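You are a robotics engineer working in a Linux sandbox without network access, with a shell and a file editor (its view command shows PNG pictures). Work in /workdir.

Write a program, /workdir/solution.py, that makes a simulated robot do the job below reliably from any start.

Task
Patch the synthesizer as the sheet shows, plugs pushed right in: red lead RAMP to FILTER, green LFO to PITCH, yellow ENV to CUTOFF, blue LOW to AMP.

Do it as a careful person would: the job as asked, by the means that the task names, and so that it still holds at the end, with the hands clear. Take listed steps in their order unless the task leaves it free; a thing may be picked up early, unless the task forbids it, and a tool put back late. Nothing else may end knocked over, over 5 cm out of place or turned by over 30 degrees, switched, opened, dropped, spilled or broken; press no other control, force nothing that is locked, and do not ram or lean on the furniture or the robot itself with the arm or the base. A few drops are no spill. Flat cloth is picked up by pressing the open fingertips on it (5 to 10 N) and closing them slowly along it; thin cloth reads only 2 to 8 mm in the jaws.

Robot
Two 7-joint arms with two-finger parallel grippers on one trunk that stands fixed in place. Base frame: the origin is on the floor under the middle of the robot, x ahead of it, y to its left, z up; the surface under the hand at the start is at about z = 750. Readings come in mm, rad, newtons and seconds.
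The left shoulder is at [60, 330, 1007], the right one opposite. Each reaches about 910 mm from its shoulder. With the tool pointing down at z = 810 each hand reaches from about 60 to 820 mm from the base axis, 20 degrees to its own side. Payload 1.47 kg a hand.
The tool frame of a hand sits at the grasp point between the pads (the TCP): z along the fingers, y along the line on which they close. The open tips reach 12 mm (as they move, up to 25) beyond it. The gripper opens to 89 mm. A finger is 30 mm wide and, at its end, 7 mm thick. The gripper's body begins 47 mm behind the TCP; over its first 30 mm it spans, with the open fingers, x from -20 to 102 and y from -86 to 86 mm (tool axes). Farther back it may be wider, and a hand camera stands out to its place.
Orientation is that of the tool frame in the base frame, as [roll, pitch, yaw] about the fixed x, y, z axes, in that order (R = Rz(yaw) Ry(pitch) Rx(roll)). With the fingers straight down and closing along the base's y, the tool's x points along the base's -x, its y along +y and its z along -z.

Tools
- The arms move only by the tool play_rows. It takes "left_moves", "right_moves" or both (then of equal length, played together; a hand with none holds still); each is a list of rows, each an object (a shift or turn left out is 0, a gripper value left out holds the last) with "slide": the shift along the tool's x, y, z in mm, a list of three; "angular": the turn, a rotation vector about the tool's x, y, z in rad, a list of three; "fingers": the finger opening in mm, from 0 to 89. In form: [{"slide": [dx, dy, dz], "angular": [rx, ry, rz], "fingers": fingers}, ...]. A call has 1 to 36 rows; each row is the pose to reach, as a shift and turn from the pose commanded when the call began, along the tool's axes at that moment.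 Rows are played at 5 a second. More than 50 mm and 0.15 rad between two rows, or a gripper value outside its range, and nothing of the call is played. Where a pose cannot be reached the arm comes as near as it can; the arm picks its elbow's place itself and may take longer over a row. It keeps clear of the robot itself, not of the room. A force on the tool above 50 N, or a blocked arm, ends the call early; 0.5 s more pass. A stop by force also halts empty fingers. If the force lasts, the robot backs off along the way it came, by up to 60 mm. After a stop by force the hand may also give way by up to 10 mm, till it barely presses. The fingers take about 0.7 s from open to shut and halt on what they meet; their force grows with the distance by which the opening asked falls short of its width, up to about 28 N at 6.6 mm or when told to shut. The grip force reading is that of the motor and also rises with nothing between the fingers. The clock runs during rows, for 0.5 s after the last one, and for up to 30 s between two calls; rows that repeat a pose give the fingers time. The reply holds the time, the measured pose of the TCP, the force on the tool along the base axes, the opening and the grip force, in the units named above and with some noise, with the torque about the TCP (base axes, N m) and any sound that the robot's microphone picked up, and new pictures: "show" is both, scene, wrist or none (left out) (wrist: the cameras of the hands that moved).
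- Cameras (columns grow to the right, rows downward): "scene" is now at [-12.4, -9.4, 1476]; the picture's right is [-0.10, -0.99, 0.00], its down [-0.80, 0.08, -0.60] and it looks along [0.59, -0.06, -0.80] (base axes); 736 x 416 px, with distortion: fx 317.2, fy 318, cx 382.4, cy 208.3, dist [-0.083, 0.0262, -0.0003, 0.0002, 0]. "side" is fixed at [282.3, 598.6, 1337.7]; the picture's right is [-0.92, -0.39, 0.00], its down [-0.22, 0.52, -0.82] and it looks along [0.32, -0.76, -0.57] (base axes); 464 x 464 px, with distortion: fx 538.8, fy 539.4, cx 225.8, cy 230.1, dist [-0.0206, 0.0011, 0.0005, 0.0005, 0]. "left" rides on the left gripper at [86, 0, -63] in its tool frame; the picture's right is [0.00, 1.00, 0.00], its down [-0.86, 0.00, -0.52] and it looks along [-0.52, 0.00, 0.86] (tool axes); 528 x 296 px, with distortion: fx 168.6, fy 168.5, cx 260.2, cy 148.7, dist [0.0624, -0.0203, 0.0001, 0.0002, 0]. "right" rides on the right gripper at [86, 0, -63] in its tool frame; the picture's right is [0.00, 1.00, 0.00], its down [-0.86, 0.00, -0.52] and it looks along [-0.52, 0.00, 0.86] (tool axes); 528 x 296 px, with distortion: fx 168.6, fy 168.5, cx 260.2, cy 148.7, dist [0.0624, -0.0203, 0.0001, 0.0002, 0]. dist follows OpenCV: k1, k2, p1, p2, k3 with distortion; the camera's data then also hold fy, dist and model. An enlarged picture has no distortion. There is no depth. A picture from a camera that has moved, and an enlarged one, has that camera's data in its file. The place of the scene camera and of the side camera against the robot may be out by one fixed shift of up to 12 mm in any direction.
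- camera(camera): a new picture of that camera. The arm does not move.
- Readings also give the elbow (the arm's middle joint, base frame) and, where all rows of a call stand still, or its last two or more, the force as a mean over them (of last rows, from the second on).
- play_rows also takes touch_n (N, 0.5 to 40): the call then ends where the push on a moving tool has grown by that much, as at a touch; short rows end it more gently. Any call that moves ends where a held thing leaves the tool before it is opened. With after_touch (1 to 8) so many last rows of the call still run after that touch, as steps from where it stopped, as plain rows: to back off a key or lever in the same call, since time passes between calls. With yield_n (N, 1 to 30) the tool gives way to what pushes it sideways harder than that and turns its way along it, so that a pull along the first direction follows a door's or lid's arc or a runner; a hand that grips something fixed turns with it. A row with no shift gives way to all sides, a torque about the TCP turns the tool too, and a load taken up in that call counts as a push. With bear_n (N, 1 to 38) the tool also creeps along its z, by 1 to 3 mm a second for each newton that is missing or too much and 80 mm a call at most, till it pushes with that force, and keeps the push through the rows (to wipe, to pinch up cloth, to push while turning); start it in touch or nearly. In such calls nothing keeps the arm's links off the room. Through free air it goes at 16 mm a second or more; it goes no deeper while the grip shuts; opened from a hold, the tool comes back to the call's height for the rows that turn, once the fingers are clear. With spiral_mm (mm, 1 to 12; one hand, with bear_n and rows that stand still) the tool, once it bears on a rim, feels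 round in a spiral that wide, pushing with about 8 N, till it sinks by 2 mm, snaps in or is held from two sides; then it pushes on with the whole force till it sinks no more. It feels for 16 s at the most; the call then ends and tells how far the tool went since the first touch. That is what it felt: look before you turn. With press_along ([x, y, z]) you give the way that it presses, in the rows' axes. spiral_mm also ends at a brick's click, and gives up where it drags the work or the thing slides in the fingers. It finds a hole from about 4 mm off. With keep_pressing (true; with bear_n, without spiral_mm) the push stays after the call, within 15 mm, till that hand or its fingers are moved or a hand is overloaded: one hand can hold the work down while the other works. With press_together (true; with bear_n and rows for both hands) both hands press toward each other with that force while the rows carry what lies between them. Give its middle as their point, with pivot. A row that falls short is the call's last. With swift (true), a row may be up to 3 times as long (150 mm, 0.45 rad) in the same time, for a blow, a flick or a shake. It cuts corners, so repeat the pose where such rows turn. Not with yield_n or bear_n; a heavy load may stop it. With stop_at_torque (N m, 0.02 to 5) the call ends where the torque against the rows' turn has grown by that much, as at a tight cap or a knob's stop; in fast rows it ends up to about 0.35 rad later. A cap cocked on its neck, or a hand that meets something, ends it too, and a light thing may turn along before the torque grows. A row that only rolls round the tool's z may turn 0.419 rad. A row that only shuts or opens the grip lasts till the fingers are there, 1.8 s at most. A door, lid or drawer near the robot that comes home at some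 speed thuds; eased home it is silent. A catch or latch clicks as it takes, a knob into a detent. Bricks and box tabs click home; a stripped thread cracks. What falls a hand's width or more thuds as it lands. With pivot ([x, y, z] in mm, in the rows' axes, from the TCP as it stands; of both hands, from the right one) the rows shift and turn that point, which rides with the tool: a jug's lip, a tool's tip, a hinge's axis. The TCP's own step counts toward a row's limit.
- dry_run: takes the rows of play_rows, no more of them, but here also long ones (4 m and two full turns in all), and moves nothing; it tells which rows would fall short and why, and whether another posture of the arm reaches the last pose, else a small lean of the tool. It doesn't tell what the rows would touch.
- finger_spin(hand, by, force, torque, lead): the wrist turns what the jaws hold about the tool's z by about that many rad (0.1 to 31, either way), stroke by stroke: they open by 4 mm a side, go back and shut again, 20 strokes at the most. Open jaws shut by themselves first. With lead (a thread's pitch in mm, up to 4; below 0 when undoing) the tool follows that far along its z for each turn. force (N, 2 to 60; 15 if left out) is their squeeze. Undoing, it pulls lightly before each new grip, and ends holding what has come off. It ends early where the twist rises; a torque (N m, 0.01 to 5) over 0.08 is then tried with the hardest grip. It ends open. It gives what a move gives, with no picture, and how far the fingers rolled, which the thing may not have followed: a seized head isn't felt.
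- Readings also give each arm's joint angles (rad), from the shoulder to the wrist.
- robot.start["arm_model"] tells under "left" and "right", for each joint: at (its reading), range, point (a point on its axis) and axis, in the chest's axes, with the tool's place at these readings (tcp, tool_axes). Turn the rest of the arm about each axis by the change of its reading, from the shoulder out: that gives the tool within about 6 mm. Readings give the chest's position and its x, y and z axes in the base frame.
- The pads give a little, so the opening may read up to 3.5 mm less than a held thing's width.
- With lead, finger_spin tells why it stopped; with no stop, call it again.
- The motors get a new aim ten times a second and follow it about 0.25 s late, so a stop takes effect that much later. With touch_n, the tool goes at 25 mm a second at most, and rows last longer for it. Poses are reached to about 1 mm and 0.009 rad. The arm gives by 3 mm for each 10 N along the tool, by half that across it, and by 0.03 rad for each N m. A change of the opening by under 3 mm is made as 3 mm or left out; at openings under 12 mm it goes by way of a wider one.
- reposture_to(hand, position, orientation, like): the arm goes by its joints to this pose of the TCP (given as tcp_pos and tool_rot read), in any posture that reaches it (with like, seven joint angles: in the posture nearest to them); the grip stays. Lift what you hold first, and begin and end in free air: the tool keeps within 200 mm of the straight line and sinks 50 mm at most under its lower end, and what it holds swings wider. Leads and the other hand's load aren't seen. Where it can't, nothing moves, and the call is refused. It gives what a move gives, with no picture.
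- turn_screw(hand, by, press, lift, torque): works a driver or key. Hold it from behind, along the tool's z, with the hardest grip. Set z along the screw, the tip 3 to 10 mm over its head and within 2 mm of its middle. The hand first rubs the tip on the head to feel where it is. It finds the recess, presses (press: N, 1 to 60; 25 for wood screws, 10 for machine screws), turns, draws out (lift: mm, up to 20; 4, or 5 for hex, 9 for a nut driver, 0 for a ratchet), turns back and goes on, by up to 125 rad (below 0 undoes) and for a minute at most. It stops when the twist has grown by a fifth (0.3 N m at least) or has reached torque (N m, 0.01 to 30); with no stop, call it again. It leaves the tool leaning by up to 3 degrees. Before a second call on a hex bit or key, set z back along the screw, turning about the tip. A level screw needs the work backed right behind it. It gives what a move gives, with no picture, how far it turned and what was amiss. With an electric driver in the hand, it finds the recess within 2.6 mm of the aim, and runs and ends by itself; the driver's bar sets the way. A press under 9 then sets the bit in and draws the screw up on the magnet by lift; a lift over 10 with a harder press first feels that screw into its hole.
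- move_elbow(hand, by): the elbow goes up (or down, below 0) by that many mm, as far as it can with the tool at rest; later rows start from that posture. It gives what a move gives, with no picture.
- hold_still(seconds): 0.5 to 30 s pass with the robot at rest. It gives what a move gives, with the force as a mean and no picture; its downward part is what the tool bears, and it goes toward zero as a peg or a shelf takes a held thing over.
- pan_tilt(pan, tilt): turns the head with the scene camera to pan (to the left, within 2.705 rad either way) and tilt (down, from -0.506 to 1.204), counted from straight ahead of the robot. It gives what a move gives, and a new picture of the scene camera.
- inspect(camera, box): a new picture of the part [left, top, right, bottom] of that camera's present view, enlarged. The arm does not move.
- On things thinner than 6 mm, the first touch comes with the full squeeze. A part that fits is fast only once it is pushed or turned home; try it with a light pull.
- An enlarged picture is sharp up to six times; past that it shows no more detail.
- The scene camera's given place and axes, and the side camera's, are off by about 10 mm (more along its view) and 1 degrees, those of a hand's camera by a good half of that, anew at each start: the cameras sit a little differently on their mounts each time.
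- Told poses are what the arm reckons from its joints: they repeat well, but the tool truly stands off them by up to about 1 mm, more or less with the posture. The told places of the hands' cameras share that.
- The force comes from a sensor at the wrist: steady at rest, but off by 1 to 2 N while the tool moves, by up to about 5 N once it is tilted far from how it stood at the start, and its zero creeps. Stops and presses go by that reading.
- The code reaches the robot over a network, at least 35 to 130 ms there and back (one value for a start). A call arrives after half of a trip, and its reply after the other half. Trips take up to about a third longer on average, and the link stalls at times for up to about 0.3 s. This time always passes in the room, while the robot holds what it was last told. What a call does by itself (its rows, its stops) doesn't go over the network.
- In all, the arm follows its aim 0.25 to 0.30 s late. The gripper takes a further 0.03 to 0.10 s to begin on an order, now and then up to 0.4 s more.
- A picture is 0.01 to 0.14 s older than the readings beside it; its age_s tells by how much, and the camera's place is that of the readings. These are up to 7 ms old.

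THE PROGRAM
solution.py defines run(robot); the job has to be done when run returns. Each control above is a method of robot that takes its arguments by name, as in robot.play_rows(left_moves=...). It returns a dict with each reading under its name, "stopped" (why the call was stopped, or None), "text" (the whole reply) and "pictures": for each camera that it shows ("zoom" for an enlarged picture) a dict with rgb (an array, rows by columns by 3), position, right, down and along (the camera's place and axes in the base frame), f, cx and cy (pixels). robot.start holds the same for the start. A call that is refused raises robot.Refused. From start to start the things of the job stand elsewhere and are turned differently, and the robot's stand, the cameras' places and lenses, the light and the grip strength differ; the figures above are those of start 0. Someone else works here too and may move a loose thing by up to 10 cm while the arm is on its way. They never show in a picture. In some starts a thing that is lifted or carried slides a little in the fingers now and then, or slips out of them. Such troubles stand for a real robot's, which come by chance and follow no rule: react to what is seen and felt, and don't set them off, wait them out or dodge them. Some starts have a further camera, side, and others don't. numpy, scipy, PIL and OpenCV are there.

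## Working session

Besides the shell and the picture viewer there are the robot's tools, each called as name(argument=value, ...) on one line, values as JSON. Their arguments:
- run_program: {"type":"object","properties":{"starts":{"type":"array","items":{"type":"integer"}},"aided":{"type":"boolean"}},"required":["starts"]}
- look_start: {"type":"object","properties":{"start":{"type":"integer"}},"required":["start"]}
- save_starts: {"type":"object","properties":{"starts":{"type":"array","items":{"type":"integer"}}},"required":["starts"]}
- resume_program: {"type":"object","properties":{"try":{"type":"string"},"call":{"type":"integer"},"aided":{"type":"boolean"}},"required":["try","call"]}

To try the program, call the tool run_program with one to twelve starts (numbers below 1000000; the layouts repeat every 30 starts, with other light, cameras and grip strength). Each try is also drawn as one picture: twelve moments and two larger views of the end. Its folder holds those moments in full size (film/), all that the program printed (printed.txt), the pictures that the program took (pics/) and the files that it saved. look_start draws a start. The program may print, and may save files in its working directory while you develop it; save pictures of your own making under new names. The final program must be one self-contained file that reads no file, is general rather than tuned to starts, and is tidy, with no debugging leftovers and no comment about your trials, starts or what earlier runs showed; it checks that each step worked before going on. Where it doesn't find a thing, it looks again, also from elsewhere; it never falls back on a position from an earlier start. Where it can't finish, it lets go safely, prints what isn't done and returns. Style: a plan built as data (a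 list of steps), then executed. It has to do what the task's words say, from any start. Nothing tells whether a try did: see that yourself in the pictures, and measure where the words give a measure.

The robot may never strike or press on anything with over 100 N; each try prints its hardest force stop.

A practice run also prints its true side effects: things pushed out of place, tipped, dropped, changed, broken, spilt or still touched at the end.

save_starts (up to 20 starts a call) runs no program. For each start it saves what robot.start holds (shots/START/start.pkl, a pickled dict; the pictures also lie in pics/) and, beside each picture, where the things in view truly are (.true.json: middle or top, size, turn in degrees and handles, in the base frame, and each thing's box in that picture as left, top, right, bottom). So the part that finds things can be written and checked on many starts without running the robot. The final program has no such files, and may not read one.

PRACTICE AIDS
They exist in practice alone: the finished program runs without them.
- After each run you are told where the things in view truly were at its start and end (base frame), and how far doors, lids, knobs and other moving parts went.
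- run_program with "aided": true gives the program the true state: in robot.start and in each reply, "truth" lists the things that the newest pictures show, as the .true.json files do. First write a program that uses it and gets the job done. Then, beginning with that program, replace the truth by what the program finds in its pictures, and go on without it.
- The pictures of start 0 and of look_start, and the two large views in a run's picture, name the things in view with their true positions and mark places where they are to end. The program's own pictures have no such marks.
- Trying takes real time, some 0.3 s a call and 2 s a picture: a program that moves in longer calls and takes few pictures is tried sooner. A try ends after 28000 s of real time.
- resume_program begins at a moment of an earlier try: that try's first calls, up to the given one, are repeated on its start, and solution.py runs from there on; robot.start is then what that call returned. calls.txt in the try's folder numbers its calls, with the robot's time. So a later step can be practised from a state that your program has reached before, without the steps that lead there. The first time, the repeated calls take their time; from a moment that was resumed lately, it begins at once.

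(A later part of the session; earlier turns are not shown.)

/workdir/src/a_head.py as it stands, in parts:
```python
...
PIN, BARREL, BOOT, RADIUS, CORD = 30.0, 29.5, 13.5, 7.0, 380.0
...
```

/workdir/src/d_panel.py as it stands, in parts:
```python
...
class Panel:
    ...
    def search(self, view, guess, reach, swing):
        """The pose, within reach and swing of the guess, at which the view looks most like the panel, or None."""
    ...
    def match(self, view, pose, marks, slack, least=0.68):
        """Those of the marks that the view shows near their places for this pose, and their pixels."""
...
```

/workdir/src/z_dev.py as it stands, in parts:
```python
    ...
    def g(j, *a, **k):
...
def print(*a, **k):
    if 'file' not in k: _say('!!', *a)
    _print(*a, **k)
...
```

```bash
cd /workdir; cat > tmp/o.sh <<'E'
#!/bin/bash
# short log of a run
for r in "$@"; do echo "#### $r"; grep -v "  cal \|survey\|  raised 4.0  \|inserted\|calibrated" /workdir/runs/${r/_/_start}/out.txt | python3 -c "
import sys,re
o='';last=''
nums=lambda s:','.join(str(round(float(x))) for x in re.findall(r'-?\d+\.?\d*',s))
for l in sys.stdin:
    m=re.match(r'\[(\d+) (\d+)\] +(.*)',l)
    if not m: continue
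    n,t,s=m.groups()
    if s.startswith('=='): o+='\n'+n+' '+s.split()[2]
    elif s.startswith('grasp'): g=re.match(r'grasp (.)\w+ lean (\S+) \((.*?)\) cost (\S+) (RELOC)? *\[ *(\S+) +(\S+)',s); last=f' {g[1]} L{g[2]}'+('' if g[3]=='0.0, 28, 6.0' else ' '+g[3])+f' {g[5] or \"\"}({float(g[6]):.0f},{float(g[7]):.0f})'
    elif s.startswith('shut'): o+=last
    elif s.startswith('laid'): o+=' lay('+','.join(nums(s).split(',')[:2])+')'
    elif s.startswith('carried'): o+=' az'+s.split()[2]
    elif s.startswith('jack'): o+=' J?' if 'None' in s else ''
    elif s.startswith('hold'): o+=' t'+(re.findall(r'tilt (\d+)',s) or ['X'])[0]+(' CORD' if 'CORD' in s else '')
    elif s.startswith('hole'): o+=' h('+nums(s)+')'+('' if 'True' in s else 'NO')
    elif s.startswith('*') and 'bear_n' in s: o+=' ok' if 'snap ' in s and 'force on' not in s else f' [{n}: '+re.search(r', ([\d.]+)\] F',s)[1]+(' snap 50N]' if 'snap ' in s else ' NO]')
    elif s.startswith('put down'): o+=' put('+nums(s)+')'
    elif s.startswith('REFUSED'): o+=' R'
    elif s.startswith('raised'): o+=' CAUGHT' if 'CAUGHT' in s else ''
    elif s.startswith('case lifted'): o+=' lifted'
    elif s.startswith('!!'): o+=' | '+n+' '+s.split(': ',1)[-1][:45]
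    else: o+=' | '+n+' '+s[:130]
print(o.strip())"; done
E
tmp/o.sh 022_{3,4,5,6,7,9,11,13,18,21,23,24}
```

```text
#### 022_3
36 FILTER l L9 (438,234) lay(340,6) az-83 t1 h(0,0,18) ok
75 RAMP l L9 (394,3) az-83 t1 h(-1,0,13) ok
106 PITCH l L9 (456,112) lay(344,51) az-83 t3 h(0,0,14) ok
145 LFO l L9 (420,67) az23 J? t4 CORD h(5,0,22) ok
176 CUTOFF r L9 (438,-175) CAUGHT lifted lay(338,-14) az97 t1 h(1,-1,20) ok
229 ENV r L9 (420,-51) az75 t2 CORD h(-6,-4,20) ok
268 AMP r L9 0.0, 20, 6.0 (462,-266) lay(334,-58) az97 t1 h(-3,-1,17) ok
308 LOW r L9 (407,-58) az98 t2 h(-2,0,20) ok | 344 !! The synthesizer is patched.
#### 022_4
35 FILTER l L9 (479,272) lay(284,97) az-90 t2 h(1,0,18) ok
74 RAMP l L9 (384,74) az-82 t0 h(-1,0,12) ok
105 PITCH l L9 (480,227) lay(297,176) az-90 t3 h(1,0,19) ok
144 LFO l L15 (366,131) az23 t1 h(1,0,18) ok
179 CUTOFF r L9 (528,-188) lay(274,7) az97 J? put(336,183,778) | 211 the CUTOFF jack is not where it was
216 CUTOFF r L15 (341,64) lay(293,75) az98 t1 h(2,1,21) ok
258 ENV r L15 (365,34) az82 tX h(5,-2,26) [288: 846.3 NO] put(333,144,780) | 296 the yellow plug did not snap into ENV
301 ENV r L15 (329,145) R az82 J? put(333,145,782) | 327 the ENV jack is not where it was
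332 ENV r L15 (313,127) R az83 J? t0 CORD h(-1,0,19) [355: 835.3 NO] ok
366 AMP r L15 (404,-229) lay(275,-2) az105 t1 h(-3,1,17) ok
406 LOW r L9 (355,-14) az105 J? t0 CORD h(-1,0,20) [429: 835.5 NO] [433: 838.3 NO] put(504,-213,781) | 442 the blue plug did not snap into LOW
447 LOW | 457 pinch [538.5 -69.2 806.2] 0 ('right', array([545.2, -77.3, 836.5]), array(5.5))
465 LOW r L9 (507,-192) az105 J? put(487,-238,778) | 490 the LOW jack is not where it was
495 LOW r L9 (466,-265) az105 J? t1 CORD h(-2,-2,19) [519: 842.1 NO] [523: 837.0 NO] put(493,-234,781) | 532 the blue plug did not snap into LOW
537 LOW | 547 pinch [538.5 -69.2 806.2] 0 ('right', array([543.7, -78.3, 832.3]), array(3.1))
555 LOW r L15 (469,-247) az75 t0 CORD h(1,1,20) ok | 591 !! The synthesizer is patched.
#### 022_5
36 FILTER l L9 (489,316) lay(419,-6) az-75 t1 h(0,-1,13) ok
75 RAMP l L9 (451,-17) R az-45 t0 h(0,-1,21) ok
106 PITCH l L9 (490,76) CAUGHT lifted lay(425,39) az-68 t2 h(0,1,12) ok
159 LFO l L9 (499,50) az23 t1 h(-2,0,21) ok
190 CUTOFF r L9 (500,-142) lay(396,-61) az98 t5 h(1,-1,19) ok
228 ENV r L15 (488,4) az75 t2 | 253 the lead slipped out of the right hand
259 ENV | 264 no grasp | 264 there is no room for the fingers round the ye
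268 ENV | 273 no grasp | 273 there is no room for the fingers round the ye
277 ENV | 277 no grasp | 280 pinch [681.9 -39.3 815.1] 105 None | 280 there is no way to take hold of the yellow le
284 ENV | 284 no grasp | 287 pinch [682.3 -39.4 815. ] 125 None | 287 there is no way to take hold of the yellow le
291 ENV | 291 no grasp | 294 pinch [681.9 -39.3 815.1] 145 None | 294 there is no way to take hold of the yellow le | 298 push a yellow plug into ENV; push a blue plug
#### 022_6
36 FILTER l L9 (457,239) lay(338,62) az-90 t1 h(-2,0,11) ok
74 RAMP l L9 (403,45) az-83 t1 h(-2,0,18) ok
105 PITCH | 105 no grasp | 115 pinch [571.8 203.4 758.8] 65 ('left', array([632.3, 229.6, 776. ]), array(3.9)) lay(385,238) put(426,102,778)
135 PITCH l L9 (365,38) lay(361,4) az-82 t1 h(-2,0,12) [165: 841.6 NO] ok
177 LFO l L9 (391,22) az23 t2 h(-4,0,18) ok
208 CUTOFF r L9 0.0, 20, 6.0 (659,-152) lay(345,-98) az98 t2 h(1,-2,22) ok
246 ENV r L9 (340,23) az75 t1 h(-2,-2,24)NO R put(380,110,782) | 286 the yellow plug did not snap into ENV
291 ENV r L15 (366,95) az75 t2 h(0,0,20) ok
321 AMP r L9 0.0, 20, 6.0 (537,-268) lay(334,-73) az90 t4 h(1,-1,21) ok
359 LOW r L9 (412,-85) az105 t2 h(2,-1,20) ok | 390 !! The synthesizer is patched.
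#### 022_7
36 FILTER l L15 (389,174) lay(301,-25) az-90 t2 h(-6,0,21) [75: 847.0 NO] put(336,110,787) | 83 the red plug did not snap into FILTER
88 FILTER l L21 (315,132) lay(310,-60) | 110 *  271.8 carry reposture_to l [376.8, 23.7, 970.5] F[-1.2, 0.6, -0.3] op 0.0 22.3 q[ 1.3 -0.5 -0.6  2.7  1.1  0.3 -1.7]  thud stop | 110 the lead slipped out of the left hand
115 FILTER r L9 (298,-21) lay(332,143) R az53 J? R put(340,-21,782) | 149 the FILTER jack is not where it was
154 FILTER r L9 (322,-38) lay(332,143) R az53 J? R put(340,-20,793) | 188 the FILTER jack is not where it was
193 FILTER | 204 a finger came down on something beside the pl
209 FILTER | 209 no grasp | 219 pinch [331.1 -38.7 757.1] 65 ('right', array([397. ,  10.8, 776.1]), array(3.6)) lay(315,112) put(399,21,776) | 239 push a red plug into FILTER; push a red plug
#### 022_9
36 FILTER l L9 (481,350) lay(328,98) az-90 t5 h(2,1,20) ok
75 RAMP l L9 (409,98) az-83 t0 h(-1,1,17) ok
110 PITCH l L9 (494,247) lay(329,179) az-83 t3 h(0,0,14) ok
149 LFO l L21 (427,163) az53 t1 h(-7,7,29)NO put(368,64,782) | 189 the green plug did not snap into LFO
194 LFO l L9 (346,52) az23 t1 h(0,-2,12) [218: 824.1 snap 50N]
226 CUTOFF r L9 (416,-47) CAUGHT lifted lay(352,145) az98 t5 h(5,1,23) ok
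279 ENV r L9 (333,148) R az75 t2 h(2,0,21) ok
314 AMP r L9 (494,-178) lay(319,-1) az97 t4 h(2,-1,21) ok
354 LOW r L9 (365,2) az105 t2 h(-1,0,20) ok | 386 !! The synthesizer is patched.
#### 022_11
36 FILTER l L9 (588,216) lay(362,60) az-83 t1 h(0,0,12) ok
75 RAMP l L9 (449,30) az-82 t0 h(0,0,19) ok
106 PITCH l L9 (664,170) lay(364,105) az-83 t3 h(-1,-2,14) ok
145 LFO l L9 (436,55) az22 t1 h(-1,-1,12) ok
176 CUTOFF r L9 0.0, 20, 6.0 (547,-220) lay(360,-135) az90 t1 h(-2,1,19) ok
215 ENV r L9 (438,-78) az75 t1 h(-1,0,19) ok
246 AMP r L9 (592,-331) lay(350,-110) az90 t1 h(-2,0,20) ok
285 LOW r L9 (361,-161) az90 t1 h(-2,1,19) ok | 317 !! The synthesizer is patched.
#### 022_13
36 FILTER l L9 (567,186) lay(250,56) az-98 t1 h(-2,-1,13) ok
75 RAMP l L9 0.0, 28, 3.5 (357,-0) az-90 t3 h(0,-1,21) ok
105 PITCH l L9 (418,128) lay(227,-2) az-105 t1 h(0,-1,12) [136: 840.0 NO] ok
148 LFO | 173 sought [293.6 -29.3 756.9] err [119.5 -42.2  68.9] tilt 9/90 | 178 the hand's camera does not show the plug wher
183 LFO | 206 sought [300.  -29.6 757.1] err [125.7 -41.9  71.1] tilt 8/90 | 211 the hand's camera does not show the plug wher
216 LFO | 221 sought [322.2 -14.9 757. ] err [-121.4  -20.1  -56. ] tilt 0/90 | 226 the hand's camera does not show the plug wher
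231 LFO | 236 sought [291.6 -29.2 756.9] err [129.4 -39.2  70.9] tilt 8/90 | 241 the hand's camera does not show the plug wher
246 LFO | 251 sought [368.6  -9.2 757. ] err [-75.6 -12.2 -56. ] tilt 0/90 l L9 0.0, 20, 6.0 (450,4) | 267 *  484.1 carry reposture_to l [484.8, 95.8, 1116.1] F[-0.2, -0.2, -0.4] op 14.1 28.0 q[ 0.5  0.2 -0.2  1.4  0.4  1.8 -1.1]  pop   R az22 t6 h(-5,0,22) ok
285 CUTOFF r L21 (581,-249) lay(251,-37) az98 t2 h(2,0,18) ok
325 ENV | 330 the hand's camera does not show the plug wher
335 ENV l L21 (183,-39) az0 J? t5 CORD h(-2,-2,24) ok
365 AMP r L9 (488,-320) lay(253,-81) az105 t1 h(-1,0,12) [397: 840.8 NO] ok
408 LOW r L9 (316,-60) az97 t3 h(1,-1,20) ok | 439 !! The synthesizer is patched.
#### 022_18
36 FILTER l L9 (453,253) CAUGHT lifted lay(346,-3) az-90 t1 h(0,-1,12) [81: 840.2 NO] ok
93 RAMP l L9 (375,21) az-83 J? R put(503,270,778) | 118 the RAMP jack is not where it was
123 RAMP l L9 (486,266) R az-83 t1 h(1,0,14) ok
155 PITCH l L9 (460,162) CAUGHT lifted lay(358,8) az-83 t5 h(1,1,19) ok
208 LFO l L9 (380,87) az22 J? put(376,36,778) | 234 the LFO jack is not where it was
239 LFO l L9 (367,25) az23 J? put(375,35,780) | 264 the LFO jack is not where it was
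269 LFO l L9 (379,26) az22 J? put(374,-4,780) | 294 the LFO jack is not where it was
299 LFO l L9 (432,23) az23 J? put(374,-5,779) | 325 the LFO jack is not where it was
330 LFO l L9 (420,18) az22 J? put(374,-5,780) | 355 the LFO jack is not where it was
360 LFO l L9 (407,-5) az22 J? put(373,-45,780) | 386 the LFO jack is not where it was | 391 push a green plug into LFO; push a yellow plu
#### 022_21
36 FILTER l L3 (694,311) lay(408,170) az23 J? put(422,-4,778) | 68 the FILTER jack is not where it was
73 FILTER r L9 (396,-14) lay(423,-64) az-37 t0 h(9,-2,22) [107: 823.7 NO] put(425,88,830) | 115 the red plug did not snap into FILTER
120 FILTER r L9 (333,-66) lay(394,138) az53 t4 h(-1,1,16) ok
158 RAMP l L21 0.0, 28, 3.5 (465,130) R az-82 t7 h(-1,-1,20) ok
189 PITCH l L9 (494,208) lay(393,44) az-75 t1 h(-1,-1,18) ok
228 LFO l L9 (447,51) az23 t1 h(-2,-1,19) ok
259 CUTOFF r L9 (500,-156) lay(383,-56) az90 t2 h(2,-1,21) ok
297 ENV r L9 (457,-17) az75 t1 h(-1,0,20) ok
328 AMP r L-12 RELOC(742,-253) lay(403,-169) put(577,-218,780)
360 AMP r L9 (562,-220) lay(380,-66) az98 t4 h(1,0,20) ok
398 LOW | 398 no grasp | 401 pinch [585.8 -43.1 758.8] 65 None | 401 there is no way to take hold of the blue lead
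406 LOW | 406 no grasp | 409 pinch [586.4 -42.9 758.8] 85 None | 409 there is no way to take hold of the blue lead
414 LOW | 414 no grasp | 417 pinch [586.4 -42.9 758.8] 105 None | 417 there is no way to take hold of the blue lead
422 LOW | 422 no grasp | 425 pinch [586.4 -42.9 758.8] 125 None | 425 there is no way to take hold of the blue lead
430 LOW | 430 no grasp | 433 pinch [586.  -42.6 758.8] 145 None | 433 there is no way to take hold of the blue lead
438 LOW | 438 no grasp | 441 pinch [585.9 -43.1 758.8] 165 None | 441 there is no way to take hold of the blue lead | 446 push a blue plug into LOW
#### 022_23
36 FILTER l L9 (659,169) lay(351,-45) az-82 t2 h(0,-1,14) ok
75 RAMP l L9 (407,-59) az-67 t7 h(5,0,22) ok
106 PITCH l L9 (447,15) lay(350,-70) az-83 t2 h(-1,-3,12) ok
145 LFO l L9 (424,-49) az23 t2 h(-1,1,18) ok
176 CUTOFF r L9 (440,-261) CAUGHT lifted CAUGHT lay(357,-101) az90 J? R put(395,60,813) | 225 the CUTOFF jack is not where it was
230 CUTOFF l L9 (333,54) lay(419,33) az30 t2 CORD h(0,-1,18) ok
269 ENV r L15 (401,-61) az82 t2 h(-1,0,17) ok
308 AMP r L9 (640,-423) lay(358,-59) az105 t2 h(-1,1,12) [340: 839.9 NO] ok
351 LOW r L9 (374,-52) az105 t1 h(-2,-1,18) ok | 383 !! The synthesizer is patched.
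#### 022_24
35 FILTER l L9 (586,123) lay(362,-214) az-90 t1 h(-1,0,18) ok
75 RAMP | 75 no grasp | 85 the fingers missed the cord
91 RAMP | 91 no grasp | 94 pinch [ 487.9 -213.   757.4] 65 None | 94 there is no way to take hold of the red lead
99 RAMP | 99 no grasp | 102 pinch [ 487.7 -212.9  757.4] 85 None | 102 there is no way to take hold of the red lead
107 RAMP | 107 no grasp | 110 pinch [ 487.8 -213.   757.4] 105 None | 110 there is no way to take hold of the red lead
115 RAMP | 115 no grasp | 125 pinch [ 487.8 -213.   757.4] 125 ('right', array([ 454.4, -117.5,  779.9]), array(4.)) put(438,-181,776)
137 RAMP r L15 (352,-260) az-67 J? put(473,132,780) | 161 the RAMP jack is not where it was | 166 push a red plug into RAMP; push a green plug
```

```bash
cd /workdir && ls && wc -l src/*.py && cat src/a_head.py src/b_arm.py
```

```text
__pycache__
dev
pics
runs
shots
solution.py
src
start0
tmp
  170 src/a_head.py
  261 src/b_arm.py
   89 src/c_view.py
  163 src/d_panel.py
  155 src/e_plugs.py
  122 src/f_bench.py
  640 src/g_job.py
   42 src/t_survey.py
   78 src/z_dev.py
 1720 total
"""Patch the synthesizer: each plug is taken across its barrel, turned upright and pushed into its jack.

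Lengths are in mm, angles in rad, forces in N. The panel frame has its origin in the LFO jack,
x away from the player, y to the player's left and z up.
"""
from collections import Counter, namedtuple
from functools import lru_cache
from itertools import cycle, product

import cv2
import numpy as np
from scipy.ndimage import map_coordinates
from scipy.optimize import least_squares
from scipy.spatial import cKDTree
from scipy.spatial.transform import Rotation as Rot

PATCH = [("red", "RAMP", "FILTER"), ("green", "LFO", "PITCH"), ("yellow", "ENV", "CUTOFF"), ("blue", "LOW", "AMP")]

# The synthesizer and its leads.
ROWS = [("RAMP", "PULSE", "LFO", "ENV", "LOW"), ("PITCH", "FILTER", "GATE", "CUTOFF", "AMP")]
JACKS = {name: np.array([-47.0 * i, 90.0 - 45.0 * j, 0.0]) for i, row in enumerate(ROWS) for j, name in enumerate(row)}
TABLE_Z, CASE_HEIGHT = 750.0, 56.0
CASE_FRONT, CASE_BACK, CASE_SIDE, CHEEK_Y = -84.0, 86.0, 129.0, 124.0
PIN, BARREL, BOOT, RADIUS, CORD = 30.0, 29.5, 13.5, 7.0, 380.0

SIDES = {"left": 1, "right": -1}
GENTLE = 4.0  # the force that counts as a touch
UP = np.array([0.0, 0.0, 1.0])
DEG = np.pi / 180

Box = namedtuple("Box", "centre axes half")
Plug = namedtuple("Plug", "shoulder tail")  # where the pin meets the barrel, and the unit vector toward the cord


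class Trouble(Exception):
    """A step did not go as planned; it may be tried again after a fresh look."""


class Refusal(Trouble):
    """The robot did not take a call, and nothing moved."""


# ---------------------------------------------------------------- geometry

def unit(v):
    return v / np.maximum(np.linalg.norm(v, axis=-1, keepdims=True), 1e-9)


def dist(a, b):
    return np.linalg.norm(np.asarray(a) - b, axis=-1)


def wrap(angle):
    return (angle + np.pi) % (2 * np.pi) - np.pi


def heading(azimuth, slope=0.0):
    return np.array([np.cos(azimuth) * np.cos(slope), np.sin(azimuth) * np.cos(slope), np.sin(slope)])


def azimuth_of(v):
    return np.arctan2(v[1], v[0])


def turn(vector):
    return Rot.from_rotvec(vector).as_matrix()


def turn_between(a, b):
    """The rotation vector that takes the axes a to the axes b."""
    return Rot.from_matrix(b @ a.T).as_rotvec()


def tool_axes(azimuth, tilt):
    """Fingers swung from straight down toward the azimuth by tilt, with the camera ahead of or above them."""
    x, z = heading(azimuth, tilt), heading(azimuth, tilt - np.pi / 2)
    return np.stack([x, np.cross(z, x), z], 1)


def box_between(low, high, origin=np.zeros(3), axes=np.eye(3)):
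    low, high = np.array(low, float), np.array(high, float)
    return Box(origin + axes @ (low + high) / 2, axes, (high - low) / 2)


def rod(a, b, radius):
    along = unit(b - a)
    across = unit(np.cross(along, UP if abs(along[2]) < 0.9 else [0.0, 1.0, 0.0]))
    return Box((a + b) / 2, np.stack([along, across, np.cross(along, across)], 1),
               np.array([dist(a, b) / 2, radius, radius]))


def gaps(points, boxes):
    """For each point a lower bound of its distance to the boxes; below zero inside of one."""
    points = np.asarray(points, np.float32)
    flat = points.reshape(-1, 3).T
    gap = np.full(flat.shape[1], 1e3, np.float32)
    for centre, axes, half in boxes:
        local = np.abs(axes.T.astype(np.float32) @ flat - (centre @ axes).astype(np.float32)[:, None])
        gap = np.minimum(gap, (local - half.astype(np.float32)[:, None]).max(0))
    return gap.reshape(points.shape[:-1])


def skin(near, far, step):
    """Points on the solid between two rectangles, each given as (x0, x1, y0, y1, z)."""
    near, far = np.array(near, float), np.array(far, float)
    size = np.maximum(near[[1, 3]] - near[[0, 2]], far[[1, 3]] - far[[0, 2]])
    counts = np.ceil(np.append(size, np.abs(far - near).max()) / step).astype(int) + 1
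    grid = np.array(list(product(*(np.linspace(0, 1, n) for n in counts))))
    u, v, w = grid[((grid == 0) | (grid == 1)).any(1)].T
    x0, x1, y0, y1, z = near[:, None] + (far - near)[:, None] * w
    return np.stack([x0 + (x1 - x0) * u, y0 + (y1 - y0) * v, z], 1)


PAD_HALF, PAD_END = 16.0, 24.5
PALM = np.vstack([skin((-22, 22, -51, 51, -47), (-38, 38, -51, 51, -160), 17),
                  skin((-57, -33, -17, 17, -80), (-57, -33, -17, 17, -121), 14),
                  skin((85, 95, -14, 14, -64), (70, 108, -14, 14, -86), 14),
                  skin((70, 108, -14, 14, -86), (30, 75, -14, 14, -122), 14)])


@lru_cache(maxsize=None)
def hull(opening):
    """Points on the hand, in the tool frame, for openings of up to 40."""
    y = opening / 2
    finger = np.vstack([skin((-PAD_HALF, PAD_HALF, y, y + 7, PAD_END), (-PAD_HALF, PAD_HALF, y, y + 12, 17), 8),
                        skin((-PAD_HALF, PAD_HALF, y, y + 12, 17), (-PAD_HALF, PAD_HALF, y, y + 14, -22), 13),
                        skin((-12, 12, y, y + 14, -22), (-12, 12, y + 30, y + 52, -42), 12),
                        skin((-12, 12, y + 30, y + 52, -42), (-12, 12, y + 30, y + 52, -54), 12)])
    return np.vstack([finger, finger * [1, -1, 1], PALM])


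def placed(points, pos, rot):
    """Points of the tool frame in the base frame, for one pose or many."""
    return np.asarray(pos)[..., None, :] + points @ np.swapaxes(rot, -1, -2)


def plug_in_hand(lean, depth, start):
    """A plug between the pads, in the tool frame.

    Its tail is turned by lean from the camera's side toward the wrist. The pads begin at start
    behind its shoulder and reach past its axis by depth.
    """
    tail = np.array([np.cos(lean), 0.0, -np.sin(lean)])
    past = np.sign(np.cos(lean)) * np.array([np.sin(lean), 0.0, np.cos(lean)])
    corners = np.array([[-PAD_HALF, 0.0, PAD_END], [PAD_HALF, 0.0, PAD_END]])
    return Plug(((corners @ tail).min() - start) * tail + ((corners @ past).max() - depth) * past, tail)


def middle(plug):
    return plug.shoulder + plug.tail * BARREL / 2


def spine(plug, lengths):
    """Points on a plug's axis, at these distances behind its shoulder."""
    return plug.shoulder + np.outer(lengths, plug.tail)


def underside(plug):
    """The height of a lying plug's lowest point."""
    return (spine(plug, (-PIN, 0, BARREL))[:, 2] - (3.0, RADIUS, RADIUS)).min()


def pose_for(held, plug, across):
    """The tool pose that puts a plug held as `held` onto `plug`, with the tool's y toward `across`."""
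    def frame(tail, y):
        y = unit(y - tail * (y @ tail))
        return np.stack([tail, y, np.cross(tail, y)], 1)
    rot = frame(plug.tail, across) @ frame(held.tail, np.array([0.0, 1.0, 0.0])).T
    return plug.shoulder - rot @ held.shoulder, rot


# ---------------------------------------------------------------- arms

class Arm:
    """Kinematics of one arm, for many postures at once."""

    SEEDS = np.array([[-1.3, -0.4, -1.0, 0.9, -2.9, 0.4, -2.9], [1.3, 1.0, 1.0, 2.5, 2.9, 1.8, 2.9]])
    STRAIGHT_ELBOW, LINK_RADIUS = 2.72, np.repeat([65.0, 62.0, 46.0], 5)

    def __init__(self, start, side):
        model = start["arm_model"][side]
        axes, origin = np.array(start["chest axes"]).T, np.array(start["chest position"])
        self.at = np.array(model["at"])
        self.low, self.high = np.array(model["range"]).T
        self.high[3] = min(self.high[3], self.STRAIGHT_ELBOW + 0.1)
        self.point = np.array(model["point"]) @ axes.T + origin
        self.axis = unit(np.array(model["axis"]) @ axes.T)
        self.tcp = axes @ model["tcp"] + origin
        self.tool = Rot.from_matrix(axes @ np.array(model["tool_axes"]).T).as_matrix()
        self.random = np.random.default_rng(0)

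    def forward(self, q):
        """The tool's position and axes, and each joint's point and axis."""
        q = np.atleast_2d(q) - self.at
        rot, shift = np.tile(np.eye(3), (len(q), 1, 1)), np.zeros((len(q), 3))
        points, axes = np.empty((len(q), 7, 3)), np.empty((len(q), 7, 3))
        for i, (point, axis) in enumerate(zip(self.point, self.axis)):
            points[:, i], axes[:, i] = rot @ point + shift, rot @ axis
            k, a = np.cross(np.eye(3), axis), q[:, i, None, None]
            rot = rot @ (np.eye(3) + np.sin(a) * k + (1 - np.cos(a)) * (k @ k))
            shift = points[:, i] - rot @ point
        return rot @ self.tcp + shift, rot @ self.tool, points, axes

    def links(self, points):
        """Centres of the balls, of LINK_RADIUS, that cover the arm."""
        chain, t = points[:, [1, 3, 4, 6], None], np.linspace(0, 1, 5)[:, None]
        return (chain[:, :-1] * (1 - t) + chain[:, 1:] * t).reshape(len(points), -1, 3)

    def solve(self, pos, rot, seeds, rounds):
        """Damped least squares from each seed, shunning the joint limits; also tells which ones arrived."""
        q, low, high = np.array(seeds, float), self.low + 0.12, self.high - 0.12
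        for k in range(rounds + 1):
            p, r, points, axes = self.forward(q)
            error = np.hstack([(pos - p) / 300, Rot.from_matrix(rot @ r.transpose(0, 2, 1)).as_rotvec()])
            if k == rounds:
                return q, np.abs(error).max(1) < 3e-3
            jac = np.concatenate([np.cross(axes, p[:, None] - points) / 300, axes], 2)
            push = 0.3 * (np.maximum(low + 0.35 - q, 0) - np.maximum(q - high + 0.35, 0)) * (k < rounds - 4)
            rest = error - np.einsum("nij,ni->nj", jac, push)
            gram = jac.transpose(0, 2, 1) @ jac + 1e-4 * np.eye(6)
            step = push + (jac @ np.linalg.solve(gram, rest[..., None]))[..., 0]
            q = np.clip(q + step / np.maximum(1, np.abs(step).max(1, keepdims=True) / 0.4), low, high)

    def strain(self, q):
        """A cost for joints near their limits, a swung-out elbow and a wrist bent the wrong way."""
        room = np.minimum(q - self.low, self.high - q)
        return (4 * np.maximum(0.4 - room, 0).sum(-1) + 0.5 * np.abs(q[..., 2]) ** 2
                + 4 * np.maximum(0.35 - q[..., 5], 0))

    def postures(self, chains, now, tries):
        """Postures along chains of poses, from `now` and random seeds: the chain's index and its postures."""
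        pos = np.array([[p for p, _ in chain] for chain in chains])
        rot = np.array([[r for _, r in chain] for chain in chains])
        index = np.repeat(np.arange(len(chains)), tries + 1)
        q = self.random.uniform(*self.SEEDS, (len(index), 7))
        q[::tries + 1] = now
        q, ok = self.solve(pos[index, -1], rot[index, -1], q, 28)
        index, path = index[ok], q[ok, None]
        for k in range(pos.shape[1] - 2, -1, -1):
            if not len(index):
                return index, np.empty((0, pos.shape[1], 7))
            q, ok = self.solve(pos[index, k], rot[index, k], path[:, 0], 12)
            ok &= np.abs(q - path[:, 0]).max(1) < 0.5 + dist(pos[index, k], pos[index, k + 1]) / 250
            index, path = index[ok], np.concatenate([q[:, None], path], 1)[ok]
        return index, path


class Hand:
    """One hand of the robot: its readings and its moves. `held` is the plug in it, in the tool frame."""

    COARSE = hull(40)[::3]

    def __init__(self, link, side):
        self.link, self.side, self.sign = link, side, SIDES[side]
        self.arm = Arm(link.robot.start, side)
        self.camera = Camera(link, side, link.robot.start["pictures"][side], self)
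        self.held, self.width = None, 0.0

    def read(self, name):
        return np.array(self.link.now[f"{self.side}_{name}"], float)

    @property
    def pose(self):
        return self.read("tcp_pos"), Rot.from_euler("xyz", self.read("tool_rot")).as_matrix()

    @property
    def joints(self):
        return self.read("joint angles")

    @property
    def plug(self):
        pos, rot = self.pose
        return Plug(pos + rot @ self.held.shoulder, rot @ self.held.tail)

    def take(self, plug):
        """Note that this plug is held; the pads keep it in the plane between them."""
        pos, rot = self.pose
        tail = unit(plug.tail @ rot * [1, 0, 1])
        self.held = Plug((middle(plug) - pos) @ rot * [1, 0, 1] - tail * BARREL / 2, tail)
        self.width = self.read("opening")

    def boxes(self):
        """The room that this arm takes up."""
        pos, rot, points, _ = self.arm.forward(self.joints)
        chain = points[0, [1, 3, 4, 6]]
        return [rod(a, b, 55.0) for a, b in zip(chain, chain[1:])] + [
            box_between((-45, -65, -160), (105, 65, 25), pos[0], rot[0])]

    def command(self, name, **arguments):
        """Make a call that moves this hand; tell whether it was stopped."""
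        reply = self.link.call(name, **arguments)
        if self.held is not None and self.read("opening") < 0.5 * self.width:
            self.held = None
            raise Trouble(f"the lead slipped out of the {self.side} hand")
        return bool(reply["stopped"])

    def play(self, rows, **options):
        return self.command("play_rows", **{f"{self.side}_moves": rows}, **options)

    def slide(self, goal, axes=None, step=30.0, touch=None):
        """Go straight to a pose, or only till a touch of that many N; tell whether something stopped the hand."""
        pos, rot = self.pose
        shift, swing = (goal - pos) @ rot, np.zeros(3) if axes is None else turn_between(rot, axes) @ rot
        count = int(max(min(np.linalg.norm(shift) / step, 34), np.linalg.norm(swing) / 0.1)) + 1
        rows = [{"slide": (shift * k / count).tolist(), "angular": (swing * k / count).tolist()}
                for k in range(1, count + 1)]
        return self.play(rows + rows[-1:], **({"touch_n": touch} if touch else {}))

    def shift(self, by, **options):
        return self.slide(self.pose[0] + by, **options)

    def feel_to(self, goal, axes=None, touch=GENTLE):
        """Go straight to a pose through what should be free air."""
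        if self.slide(goal, axes, step=12.0, touch=touch):
            raise Trouble(f"the {self.side} hand met something on its way")
        if dist(self.pose[0], goal) > 6:
            raise Trouble(f"the {self.side} hand fell short of its goal")

    def press(self, force, spiral):
        """Press straight down, feeling round for a hole; tell whether one was found."""
        return self.play([{}] * 4, bear_n=force, spiral_mm=spiral, press_along=(-UP @ self.pose[1]).tolist())

    def grip(self, opening):
        if opening:
            self.held = None
        self.play([{"fingers": opening}] * 4)
        return float(self.read("opening"))

    def swing(self, q):
        """Go by the joints to a posture."""
        pos, rot, _, _ = self.arm.forward(q)
        stopped = self.command("reposture_to", hand=self.side, position=pos[0].tolist(), like=q.tolist(),
                               orientation=Rot.from_matrix(rot[0]).as_euler("xyz").tolist())
        if stopped or dist(self.pose[0], pos[0]) > 15:
            raise Trouble(f"the {self.side} arm was stopped on its way")

    def room(self, q, boxes, points=None):
        """How far arm and hand stay from the boxes, for postures in an array of any shape."""
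        pos, rot, joints, _ = self.arm.forward(q.reshape(-1, 7))
        gap = (gaps(self.arm.links(joints), boxes) - self.arm.LINK_RADIUS).min(1)
        if points is not None:
            gap = np.minimum(gap, gaps(placed(points, pos, rot), boxes).min(1))
        return gap.reshape(q.shape[:-1])

    def line_cost(self, a, b, boxes, extra):
        """The cost of straight joint moves from postures a to postures b; 100 and more where they hit something.

        extra(positions, axes) adds a cost for poses of the tool on the way.
        """
        a, b = np.broadcast_arrays(np.atleast_2d(a), np.atleast_2d(b))
        t = np.linspace(0, 1, 12)[1:, None]
        q = a[:, None] * (1 - t) + b[:, None] * t
        points = self.COARSE if self.held is None else np.vstack([self.COARSE, spine(self.held, (-PIN, 0))])
        gap, least = self.room(q, boxes, points).min(1), min(self.room(self.joints, boxes, points) - 1, 5)
        cost = 0.5 * np.linalg.norm(b - a, axis=1) + np.maximum(35 - gap, 0) / 10 + 100 * (gap < least)
        if extra is not None:
            pos, rot, _, _ = self.arm.forward(q.reshape(-1, 7))
            cost += extra(pos, rot).reshape(q.shape[:2]).max(1)
        return cost

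    def route(self, goals, costs, boxes, extra):
        """The best of the goal postures, and the way there: straight, or by one posture in between."""
        now = self.joints
        near = np.argsort(costs + 0.5 * np.linalg.norm(goals - now, axis=1))[:60]
        total = costs[near] + self.line_cost(now, goals[near], boxes, extra)
        best, way = near[total.argmin()], []
        if total.min() > costs[near[0]] + 0.5 * np.linalg.norm(goals[near[0]] - now) + 1:
            random = self.arm.random
            pick = random.choice(np.append(near[:8], best), 240)
            via = now + (goals[pick] - now) * random.uniform(0.2, 0.8, (240, 1)) + random.normal(0, 0.3, (240, 7))
            via = np.clip(via, self.arm.low + 0.15, self.arm.high - 0.15)
            around = (costs[pick] + self.line_cost(now, via, boxes, extra)
                      + self.line_cost(via, goals[pick], boxes, extra) + 0.3)
            if around.min() < total.min():
                best, way, total = pick[around.argmin()], [via[around.argmin()]], around
        if total.min() >= 100:
            raise Trouble(f"the {self.side} arm has no free way to its goal")
        return best, way + [goals[best]]

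    def reach(self, chains, boxes, tries=10):
        """Postures that follow chains of poses with the arm in the clear: chain index, postures and cost."""
        index, path = self.arm.postures(chains, self.joints, tries) if len(chains) else ([], [])
        if not len(index):
            return np.empty(0, int), np.empty((0, 1, 7)), np.empty(0)
        gap = self.room(path, boxes).min(1)
        cost = self.arm.strain(path).max(1) + np.maximum(30 - gap, 0) / 15
        clear = (gap > 0) & (self.room(path[:, 0], boxes, self.COARSE) > 10)
        return index[clear], path[clear], cost[clear]

    def efforts(self, chains, boxes):
        """The cost of each chain of poses in its best posture; infinite where there is none."""
        index, _, cost = self.reach(chains, boxes)
        best = np.full(len(chains), np.inf)
        np.minimum.at(best, index, cost)
        return best

    def travel(self, chains, costs, boxes, extra=None, tries=16):
        """Go to the first pose of the best chain of poses, and give that chain's index."""
        index, path, cost = self.reach(chains, boxes, tries)
        if not len(index):
            raise Trouble(f"the {self.side} hand cannot reach its goal")
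        cost = cost + np.asarray(costs, float)[index]
        for parts in (1, 2, 3, 3, 3):
            best, way = self.route(path[:, 0], cost, boxes, extra)
            try:
                for q in way:
                    for part in np.linspace(self.joints, q, parts + 1)[1:]:
                        self.swing(part)
            except Refusal:
                cost[np.abs(path[:, 0] - way[-1]).max(1) < 0.3] += parts - 1
            else:
                self.play([{}])
                return index[best]
        raise Trouble(f"the {self.side} arm was refused every way to its goal")


class Link:
    """The robot and its latest readings."""

    def __init__(self, robot):
        self.robot, self.now, self.last = robot, dict(robot.start), {}

    def call(self, name, **arguments):
        try:
            reply = getattr(self.robot, name)(**arguments)
        except self.robot.Refused as refusal:
            raise Refusal(f"{name} was refused: {refusal}") from None
        self.last = reply
        self.now.update(reply)
        return reply
```

```bash
cd /workdir && cat src/c_view.py src/d_panel.py
```

```text
# ---------------------------------------------------------------- cameras

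def camera_frame(picture):
    axes = np.array([picture["right"], picture["down"], picture["along"]], float).T
    return np.array(picture["position"], float), Rot.from_matrix(axes).as_matrix()


class View:
    """An enlarged picture, free of distortion, with the camera that took it."""

    def __init__(self, camera, picture):
        self.camera, self.rgb = camera, np.asarray(picture["rgb"])
        self.told = camera_frame(picture)
        self.f, self.middle = picture["f"], np.array([picture["cx"], picture["cy"]], float)
        self.size = np.array(self.rgb.shape[1::-1])

    def frame(self, fix=None):
        """The camera's place and axes, with the error of its mounting taken out."""
        fix = self.camera.fix if fix is None else fix
        pos, axes = self.told
        return pos + axes @ fix[:3], axes @ turn(fix[3:])

    def project(self, points, fix=None):
        pos, axes = self.frame(fix)
        local = (points - pos) @ axes
        return self.middle + self.f * local[..., :2] / np.maximum(local[..., 2:], 1.0)

    def scale(self, points):
        """Pixels for each mm at these points."""
        pos, axes = self.frame()
        return self.f / np.maximum((points - pos) @ axes[:, 2], 1.0)

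    def on_level(self, pixels, z):
        """Where the rays through these pixels meet the height z."""
        pos, axes = self.frame()
        flat = (np.asarray(pixels, float) - self.middle) / self.f
        rays = np.concatenate([flat, np.ones_like(flat[..., :1])], -1) @ axes.T
        return pos + rays * ((z - pos[2]) / np.minimum(rays[..., 2:], -1e-3))

    def shows(self, pixels, margin=0):
        return ((pixels >= margin) & (pixels <= self.size - 1 - margin)).all(-1)

    def sample(self, image, points):
        """The image's values at a grid of points; zero outside of it."""
        return cv2.remap(image, self.project(points).astype(np.float32), None, cv2.INTER_LINEAR)


class Camera:
    """The scene camera or a hand's camera; `fix` is the error of its mounting, as a shift and a turn."""

    def __init__(self, link, name, picture, hand=None):
        self.link, self.name, self.hand, self.lens = link, name, hand, picture
        self.fix = np.zeros(6)
        self.doubt = np.array([10.0, 10.0, 30.0, DEG, DEG, DEG]) * (0.6 if hand else 1.0)
        pos, axes = camera_frame(picture)
        tcp, rot = hand.pose if hand else (np.zeros(3), np.eye(3))
        self.mount = rot.T @ (pos - tcp), rot.T @ axes

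    def look(self, points=None):
        """A picture enlarged onto these points, or of all that the camera sees."""
        size = np.array(self.lens["rgb"].shape[1::-1], float)
        low, high = np.zeros(2), size
        if points is not None:
            tcp, rot = self.hand.pose if self.hand else (np.zeros(3), np.eye(3))
            local = (points - tcp - rot @ self.mount[0]) @ rot @ self.mount[1]
            flat = np.clip(local[:, :2] / np.maximum(local[:, 2:], 1.0), -1.6, 1.6)
            k1, k2 = self.lens.get("dist", (0, 0))[:2]
            r2 = (flat ** 2).sum(1, keepdims=True)
            pixels = flat * (1 + k1 * r2 + k2 * r2 ** 2) * self.lens["f"] + [self.lens["cx"], self.lens["cy"]]
            span = size * np.clip((np.ptp(pixels, axis=0) / size).max(), 1 / 6, 1)
            low = np.clip((pixels.min(0) + pixels.max(0) - span) / 2, 0, size - span)
            high = low + span
        box = [int(round(v)) for v in (*low, *high)]
        return View(self, self.link.call("inspect", camera=self.name, box=box)["pictures"]["zoom"])

    def aim(self, target, distance, rot):
        """The tool pose with these axes from which a hand's camera looks straight at the target."""
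        return target - rot @ (self.mount[0] + distance * self.mount[1][:, 2]), rot

    def above(self, target, height):
        """Tool poses from which a hand's camera looks straight down at the target."""
        axes = [tool_axes(azimuth * DEG, tilt * DEG) for azimuth, tilt in product(range(-90, 91, 45), (15, 8))]
        return [(target + height * UP - rot @ self.mount[0], rot) for rot in axes]


def around(point, x, y=None, z=0.0):
    return point + np.array(list(product((-x, x), (-(y or x), y or x), (-z, z))))


# ---------------------------------------------------------------- finding the synthesizer

def panel_grid(x0, x1, y0, y1, step):
    x, y = np.meshgrid(np.arange(x0, x1 + step / 2, step), np.arange(y0, y1 + step / 2, step), indexing="ij")
    return np.stack([x, y, np.zeros_like(x)], -1)


def blurred(image, sigma):
    return cv2.GaussianBlur(image, (0, 0), max(float(sigma), 0.3))


def peak(scores):
    """The highest score and its place, to a fraction of a cell; None for the place if it lies on the border."""
    i, j = np.unravel_index(scores.argmax(), scores.shape)
    if not (0 < i < scores.shape[0] - 1 and 0 < j < scores.shape[1] - 1):
        return scores[i, j], None
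    lines = scores[i - 1:i + 2, j], scores[i, j - 1:j + 2]
    return scores[i, j], np.array([i, j]) + [(a - c) / min(2 * (a - 2 * b + c), -1e-9) for a, b, c in lines]


class Panel:
    """Where the synthesizer stands: pose is (x, y, yaw) and z the height of its panel.

    Until the cameras are calibrated the panel may look too large or small; a pose then has a scale as well.
    """

    STEP, FACE, TOLERANCE = 0.5, (-80.0, 26.0, -118.0, 118.0), 2.5
    GRID = panel_grid(*FACE, STEP)

    def __init__(self):
        self.pose, self.z, self.calibrated = None, TABLE_Z + CASE_HEIGHT, False
        x, y = self.GRID[..., 0], self.GRID[..., 1]
        face = np.zeros(x.shape, np.float32)
        for jack in JACKS.values():
            ring = np.hypot(x - jack[0], y - jack[1])
            face[(ring > 3.8) & (ring < 9.2)] = 0.6
            face[(abs(x + 20) < 6.5) & (abs(y - jack[1]) < 21)] = 0.8
            face[(abs(x + 67) < 4) & (abs(y - jack[1]) < 17)] = 0.4
        self.face = blurred(face, 1.5)
        self.marks = [self.mark(jack, 11.5, 11.5) for jack in JACKS.values()]
        self.ring = self.mark(JACKS["LFO"], 10, 10)[1]

    def mark(self, point, *half):
        """A point of the panel, and the pattern around it."""
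        (i, j), (di, dj) = ((point[:2] - self.FACE[::2]) / self.STEP).astype(int), (int(h / self.STEP) for h in half)
        return point, self.face[i - di:i + di + 1, j - dj:j + dj + 1]

    @property
    def yaw(self):
        return self.pose[2]

    @property
    def table(self):
        return self.z - CASE_HEIGHT

    def to_base(self, points, pose=None):
        x, y, yaw, scale = (*(self.pose if pose is None else pose), 1.0)[:4]
        return scale * np.asarray(points, float) @ turn(UP * yaw).T + [x, y, self.z]

    def to_panel(self, points):
        return (points - self.to_base(np.zeros(3))) @ turn(UP * self.yaw)

    def box(self, low, high):
        return box_between(low, high, self.to_base(np.zeros(3)), turn(UP * self.yaw))

    def outline(self, margin, pose=None):
        return self.to_base(around(np.array([-25.0, 0.0, 0.0]), 65 + margin, 130 + margin), pose)

    def shades(self, view, place, blur):
        """The view's brightness, smoothed over blur mm; strong colours count as dark."""
        return blurred(np.sqrt(view.rgb.min(2).astype(np.float32) + 4), blur * view.scale(place))

    def search(self, view, guess, reach, swing):
        """The pose, within reach and swing of the guess, at which the view looks most like the panel, or None."""
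        step, (x0, x1, y0, y1) = 2.0, self.FACE
        image = self.shades(view, self.to_base(np.zeros(3), guess), 1.2)
        pattern = blurred(self.face, 2.4)[::4, ::4]
        pattern = pattern - blurred(pattern, 5)
        grid, best = panel_grid(x0 - reach, x1 + reach, y0 - reach, y1 + reach, step), (0.0, None)
        yaws = guess[2] + np.linspace(-swing, swing, 2 * int(swing / (2.5 * DEG)) + 1)
        for rest in product(yaws) if self.calibrated else product(yaws, (0.86, 0.93, 1.0, 1.07, 1.15)):
            pose = (*guess[:2], *rest)
            flat = view.sample(image, self.to_base(grid, pose))
            flat = flat - blurred(flat, 5)
            flat = flat / (np.sqrt(blurred(flat ** 2, 8)) + 0.3)
            score, cell = peak(cv2.matchTemplate(flat, pattern, cv2.TM_CCORR) / np.abs(pattern).sum())
            if cell is not None and score > best[0]:
                best = score, np.array([*self.to_base([*(cell * step - reach), 0], pose)[:2], *rest])
        return best[1]

    def match(self, view, pose, marks, slack, least=0.68):
        """Those of the marks that the view shows near their places for this pose, and their pixels."""
        image = self.shades(view, self.to_base(np.zeros(3), pose), 0.4)
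        points, pixels = [], []
        for mark, pattern in marks:
            x, y = (np.array(pattern.shape) - 1) / 2 * self.STEP + slack
            grid = self.to_base(panel_grid(-x, x, -y, y, self.STEP) + mark, pose)
            if not view.shows(view.project(grid[[0, 0, -1, -1], [0, -1, 0, -1]])).all():
                continue
            score, cell = peak(cv2.matchTemplate(view.sample(image, grid), pattern, cv2.TM_CCOEFF_NORMED))
            if cell is not None and score > least:
                points.append(mark)
                pixels.append(view.project(self.to_base(mark + [*(cell * self.STEP - slack), 0], pose)))
        return np.array(points), np.array(pixels)

    def sight(self, view, guess, reach):
        """The panel in one view: its pose, the marks seen and their pixels; None if it is not there."""
        pose = self.search(view, guess, reach, 10 * DEG)
        for slack in (7.0, 3.0):
            if pose is None:
                return None
            points, pixels = self.match(view, pose, self.marks, slack)
            if len(points) < 4:
                return None
            seen = view.on_level(pixels, self.z)
            pose = least_squares(lambda p: (self.to_base(points, p) - seen)[:, :2].ravel(), pose,
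                                 loss="cauchy", x_scale="jac").x
        good = dist(self.to_base(points, pose), seen) < 4
        if good.sum() < 4 or np.ptp(points[good, 1]) < 40:
            return None
        return pose[:3], points[good], pixels[good]

    def see_jack(self, view, jack):
        """Where a near view shows a jack; None if there is none about where it should be."""
        _, pixels = self.match(view, self.pose, [(JACKS[jack], self.ring)], 6.0, 0.62)
        return view.on_level(pixels[0], self.z) if len(pixels) else None

    def calibrate(self, sightings):
        """Fit the cameras' mountings and the panel's place to several views; give the misfit left."""
        cameras = list(dict.fromkeys(view.camera for view, _, _ in sightings))
        doubt = np.concatenate([camera.doubt for camera in cameras])

        def misfit(x):
            fixes = dict(zip(cameras, (x[4:] * doubt).reshape(-1, 6)))
            errors = []
            for view, points, pixels in sightings:
                places = self.to_base(points, x[:3]) + UP * x[3]
                errors.append((view.project(places, fixes[view.camera]) - pixels) / view.scale(places)[:, None])
            return np.concatenate(errors).ravel()

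        start = np.concatenate([self.pose[:3], [0.0], np.concatenate([camera.fix for camera in cameras]) / doubt])
        x = least_squares(lambda x: np.concatenate([misfit(x) / 0.6, x[3:4] / 1.5, x[4:]]), start,
                          loss="soft_l1", f_scale=2.0, x_scale="jac").x
        error = float(np.percentile(np.abs(misfit(x)), 95))
        if error <= self.TOLERANCE:
            self.pose, self.z, self.calibrated = x[:3], self.z + x[3], True
            for camera, fix in zip(cameras, (x[4:] * doubt).reshape(-1, 6)):
                camera.fix = fix
        return error

    def learn(self, sightings):
        """Take the panel's real look, lettering included, from the calibrated views."""
        faces = []
        for view, _, _ in sightings:
            grid = self.to_base(self.GRID)
            face = view.sample(self.shades(view, grid[0, 0], 0.4), grid)
            shown = view.shows(view.project(grid))
            faces.append(np.where(shown, (face - face[shown].mean()) / face[shown].std(), np.nan))
        self.face = np.nan_to_num(np.nanmedian(faces, 0)).astype(np.float32)
        self.marks = [self.mark(jack, 11.5, 11.5) for jack in JACKS.values()]
        self.marks += [self.mark(jack - (20, 0, 0), 9, 18) for jack in JACKS.values()]
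```

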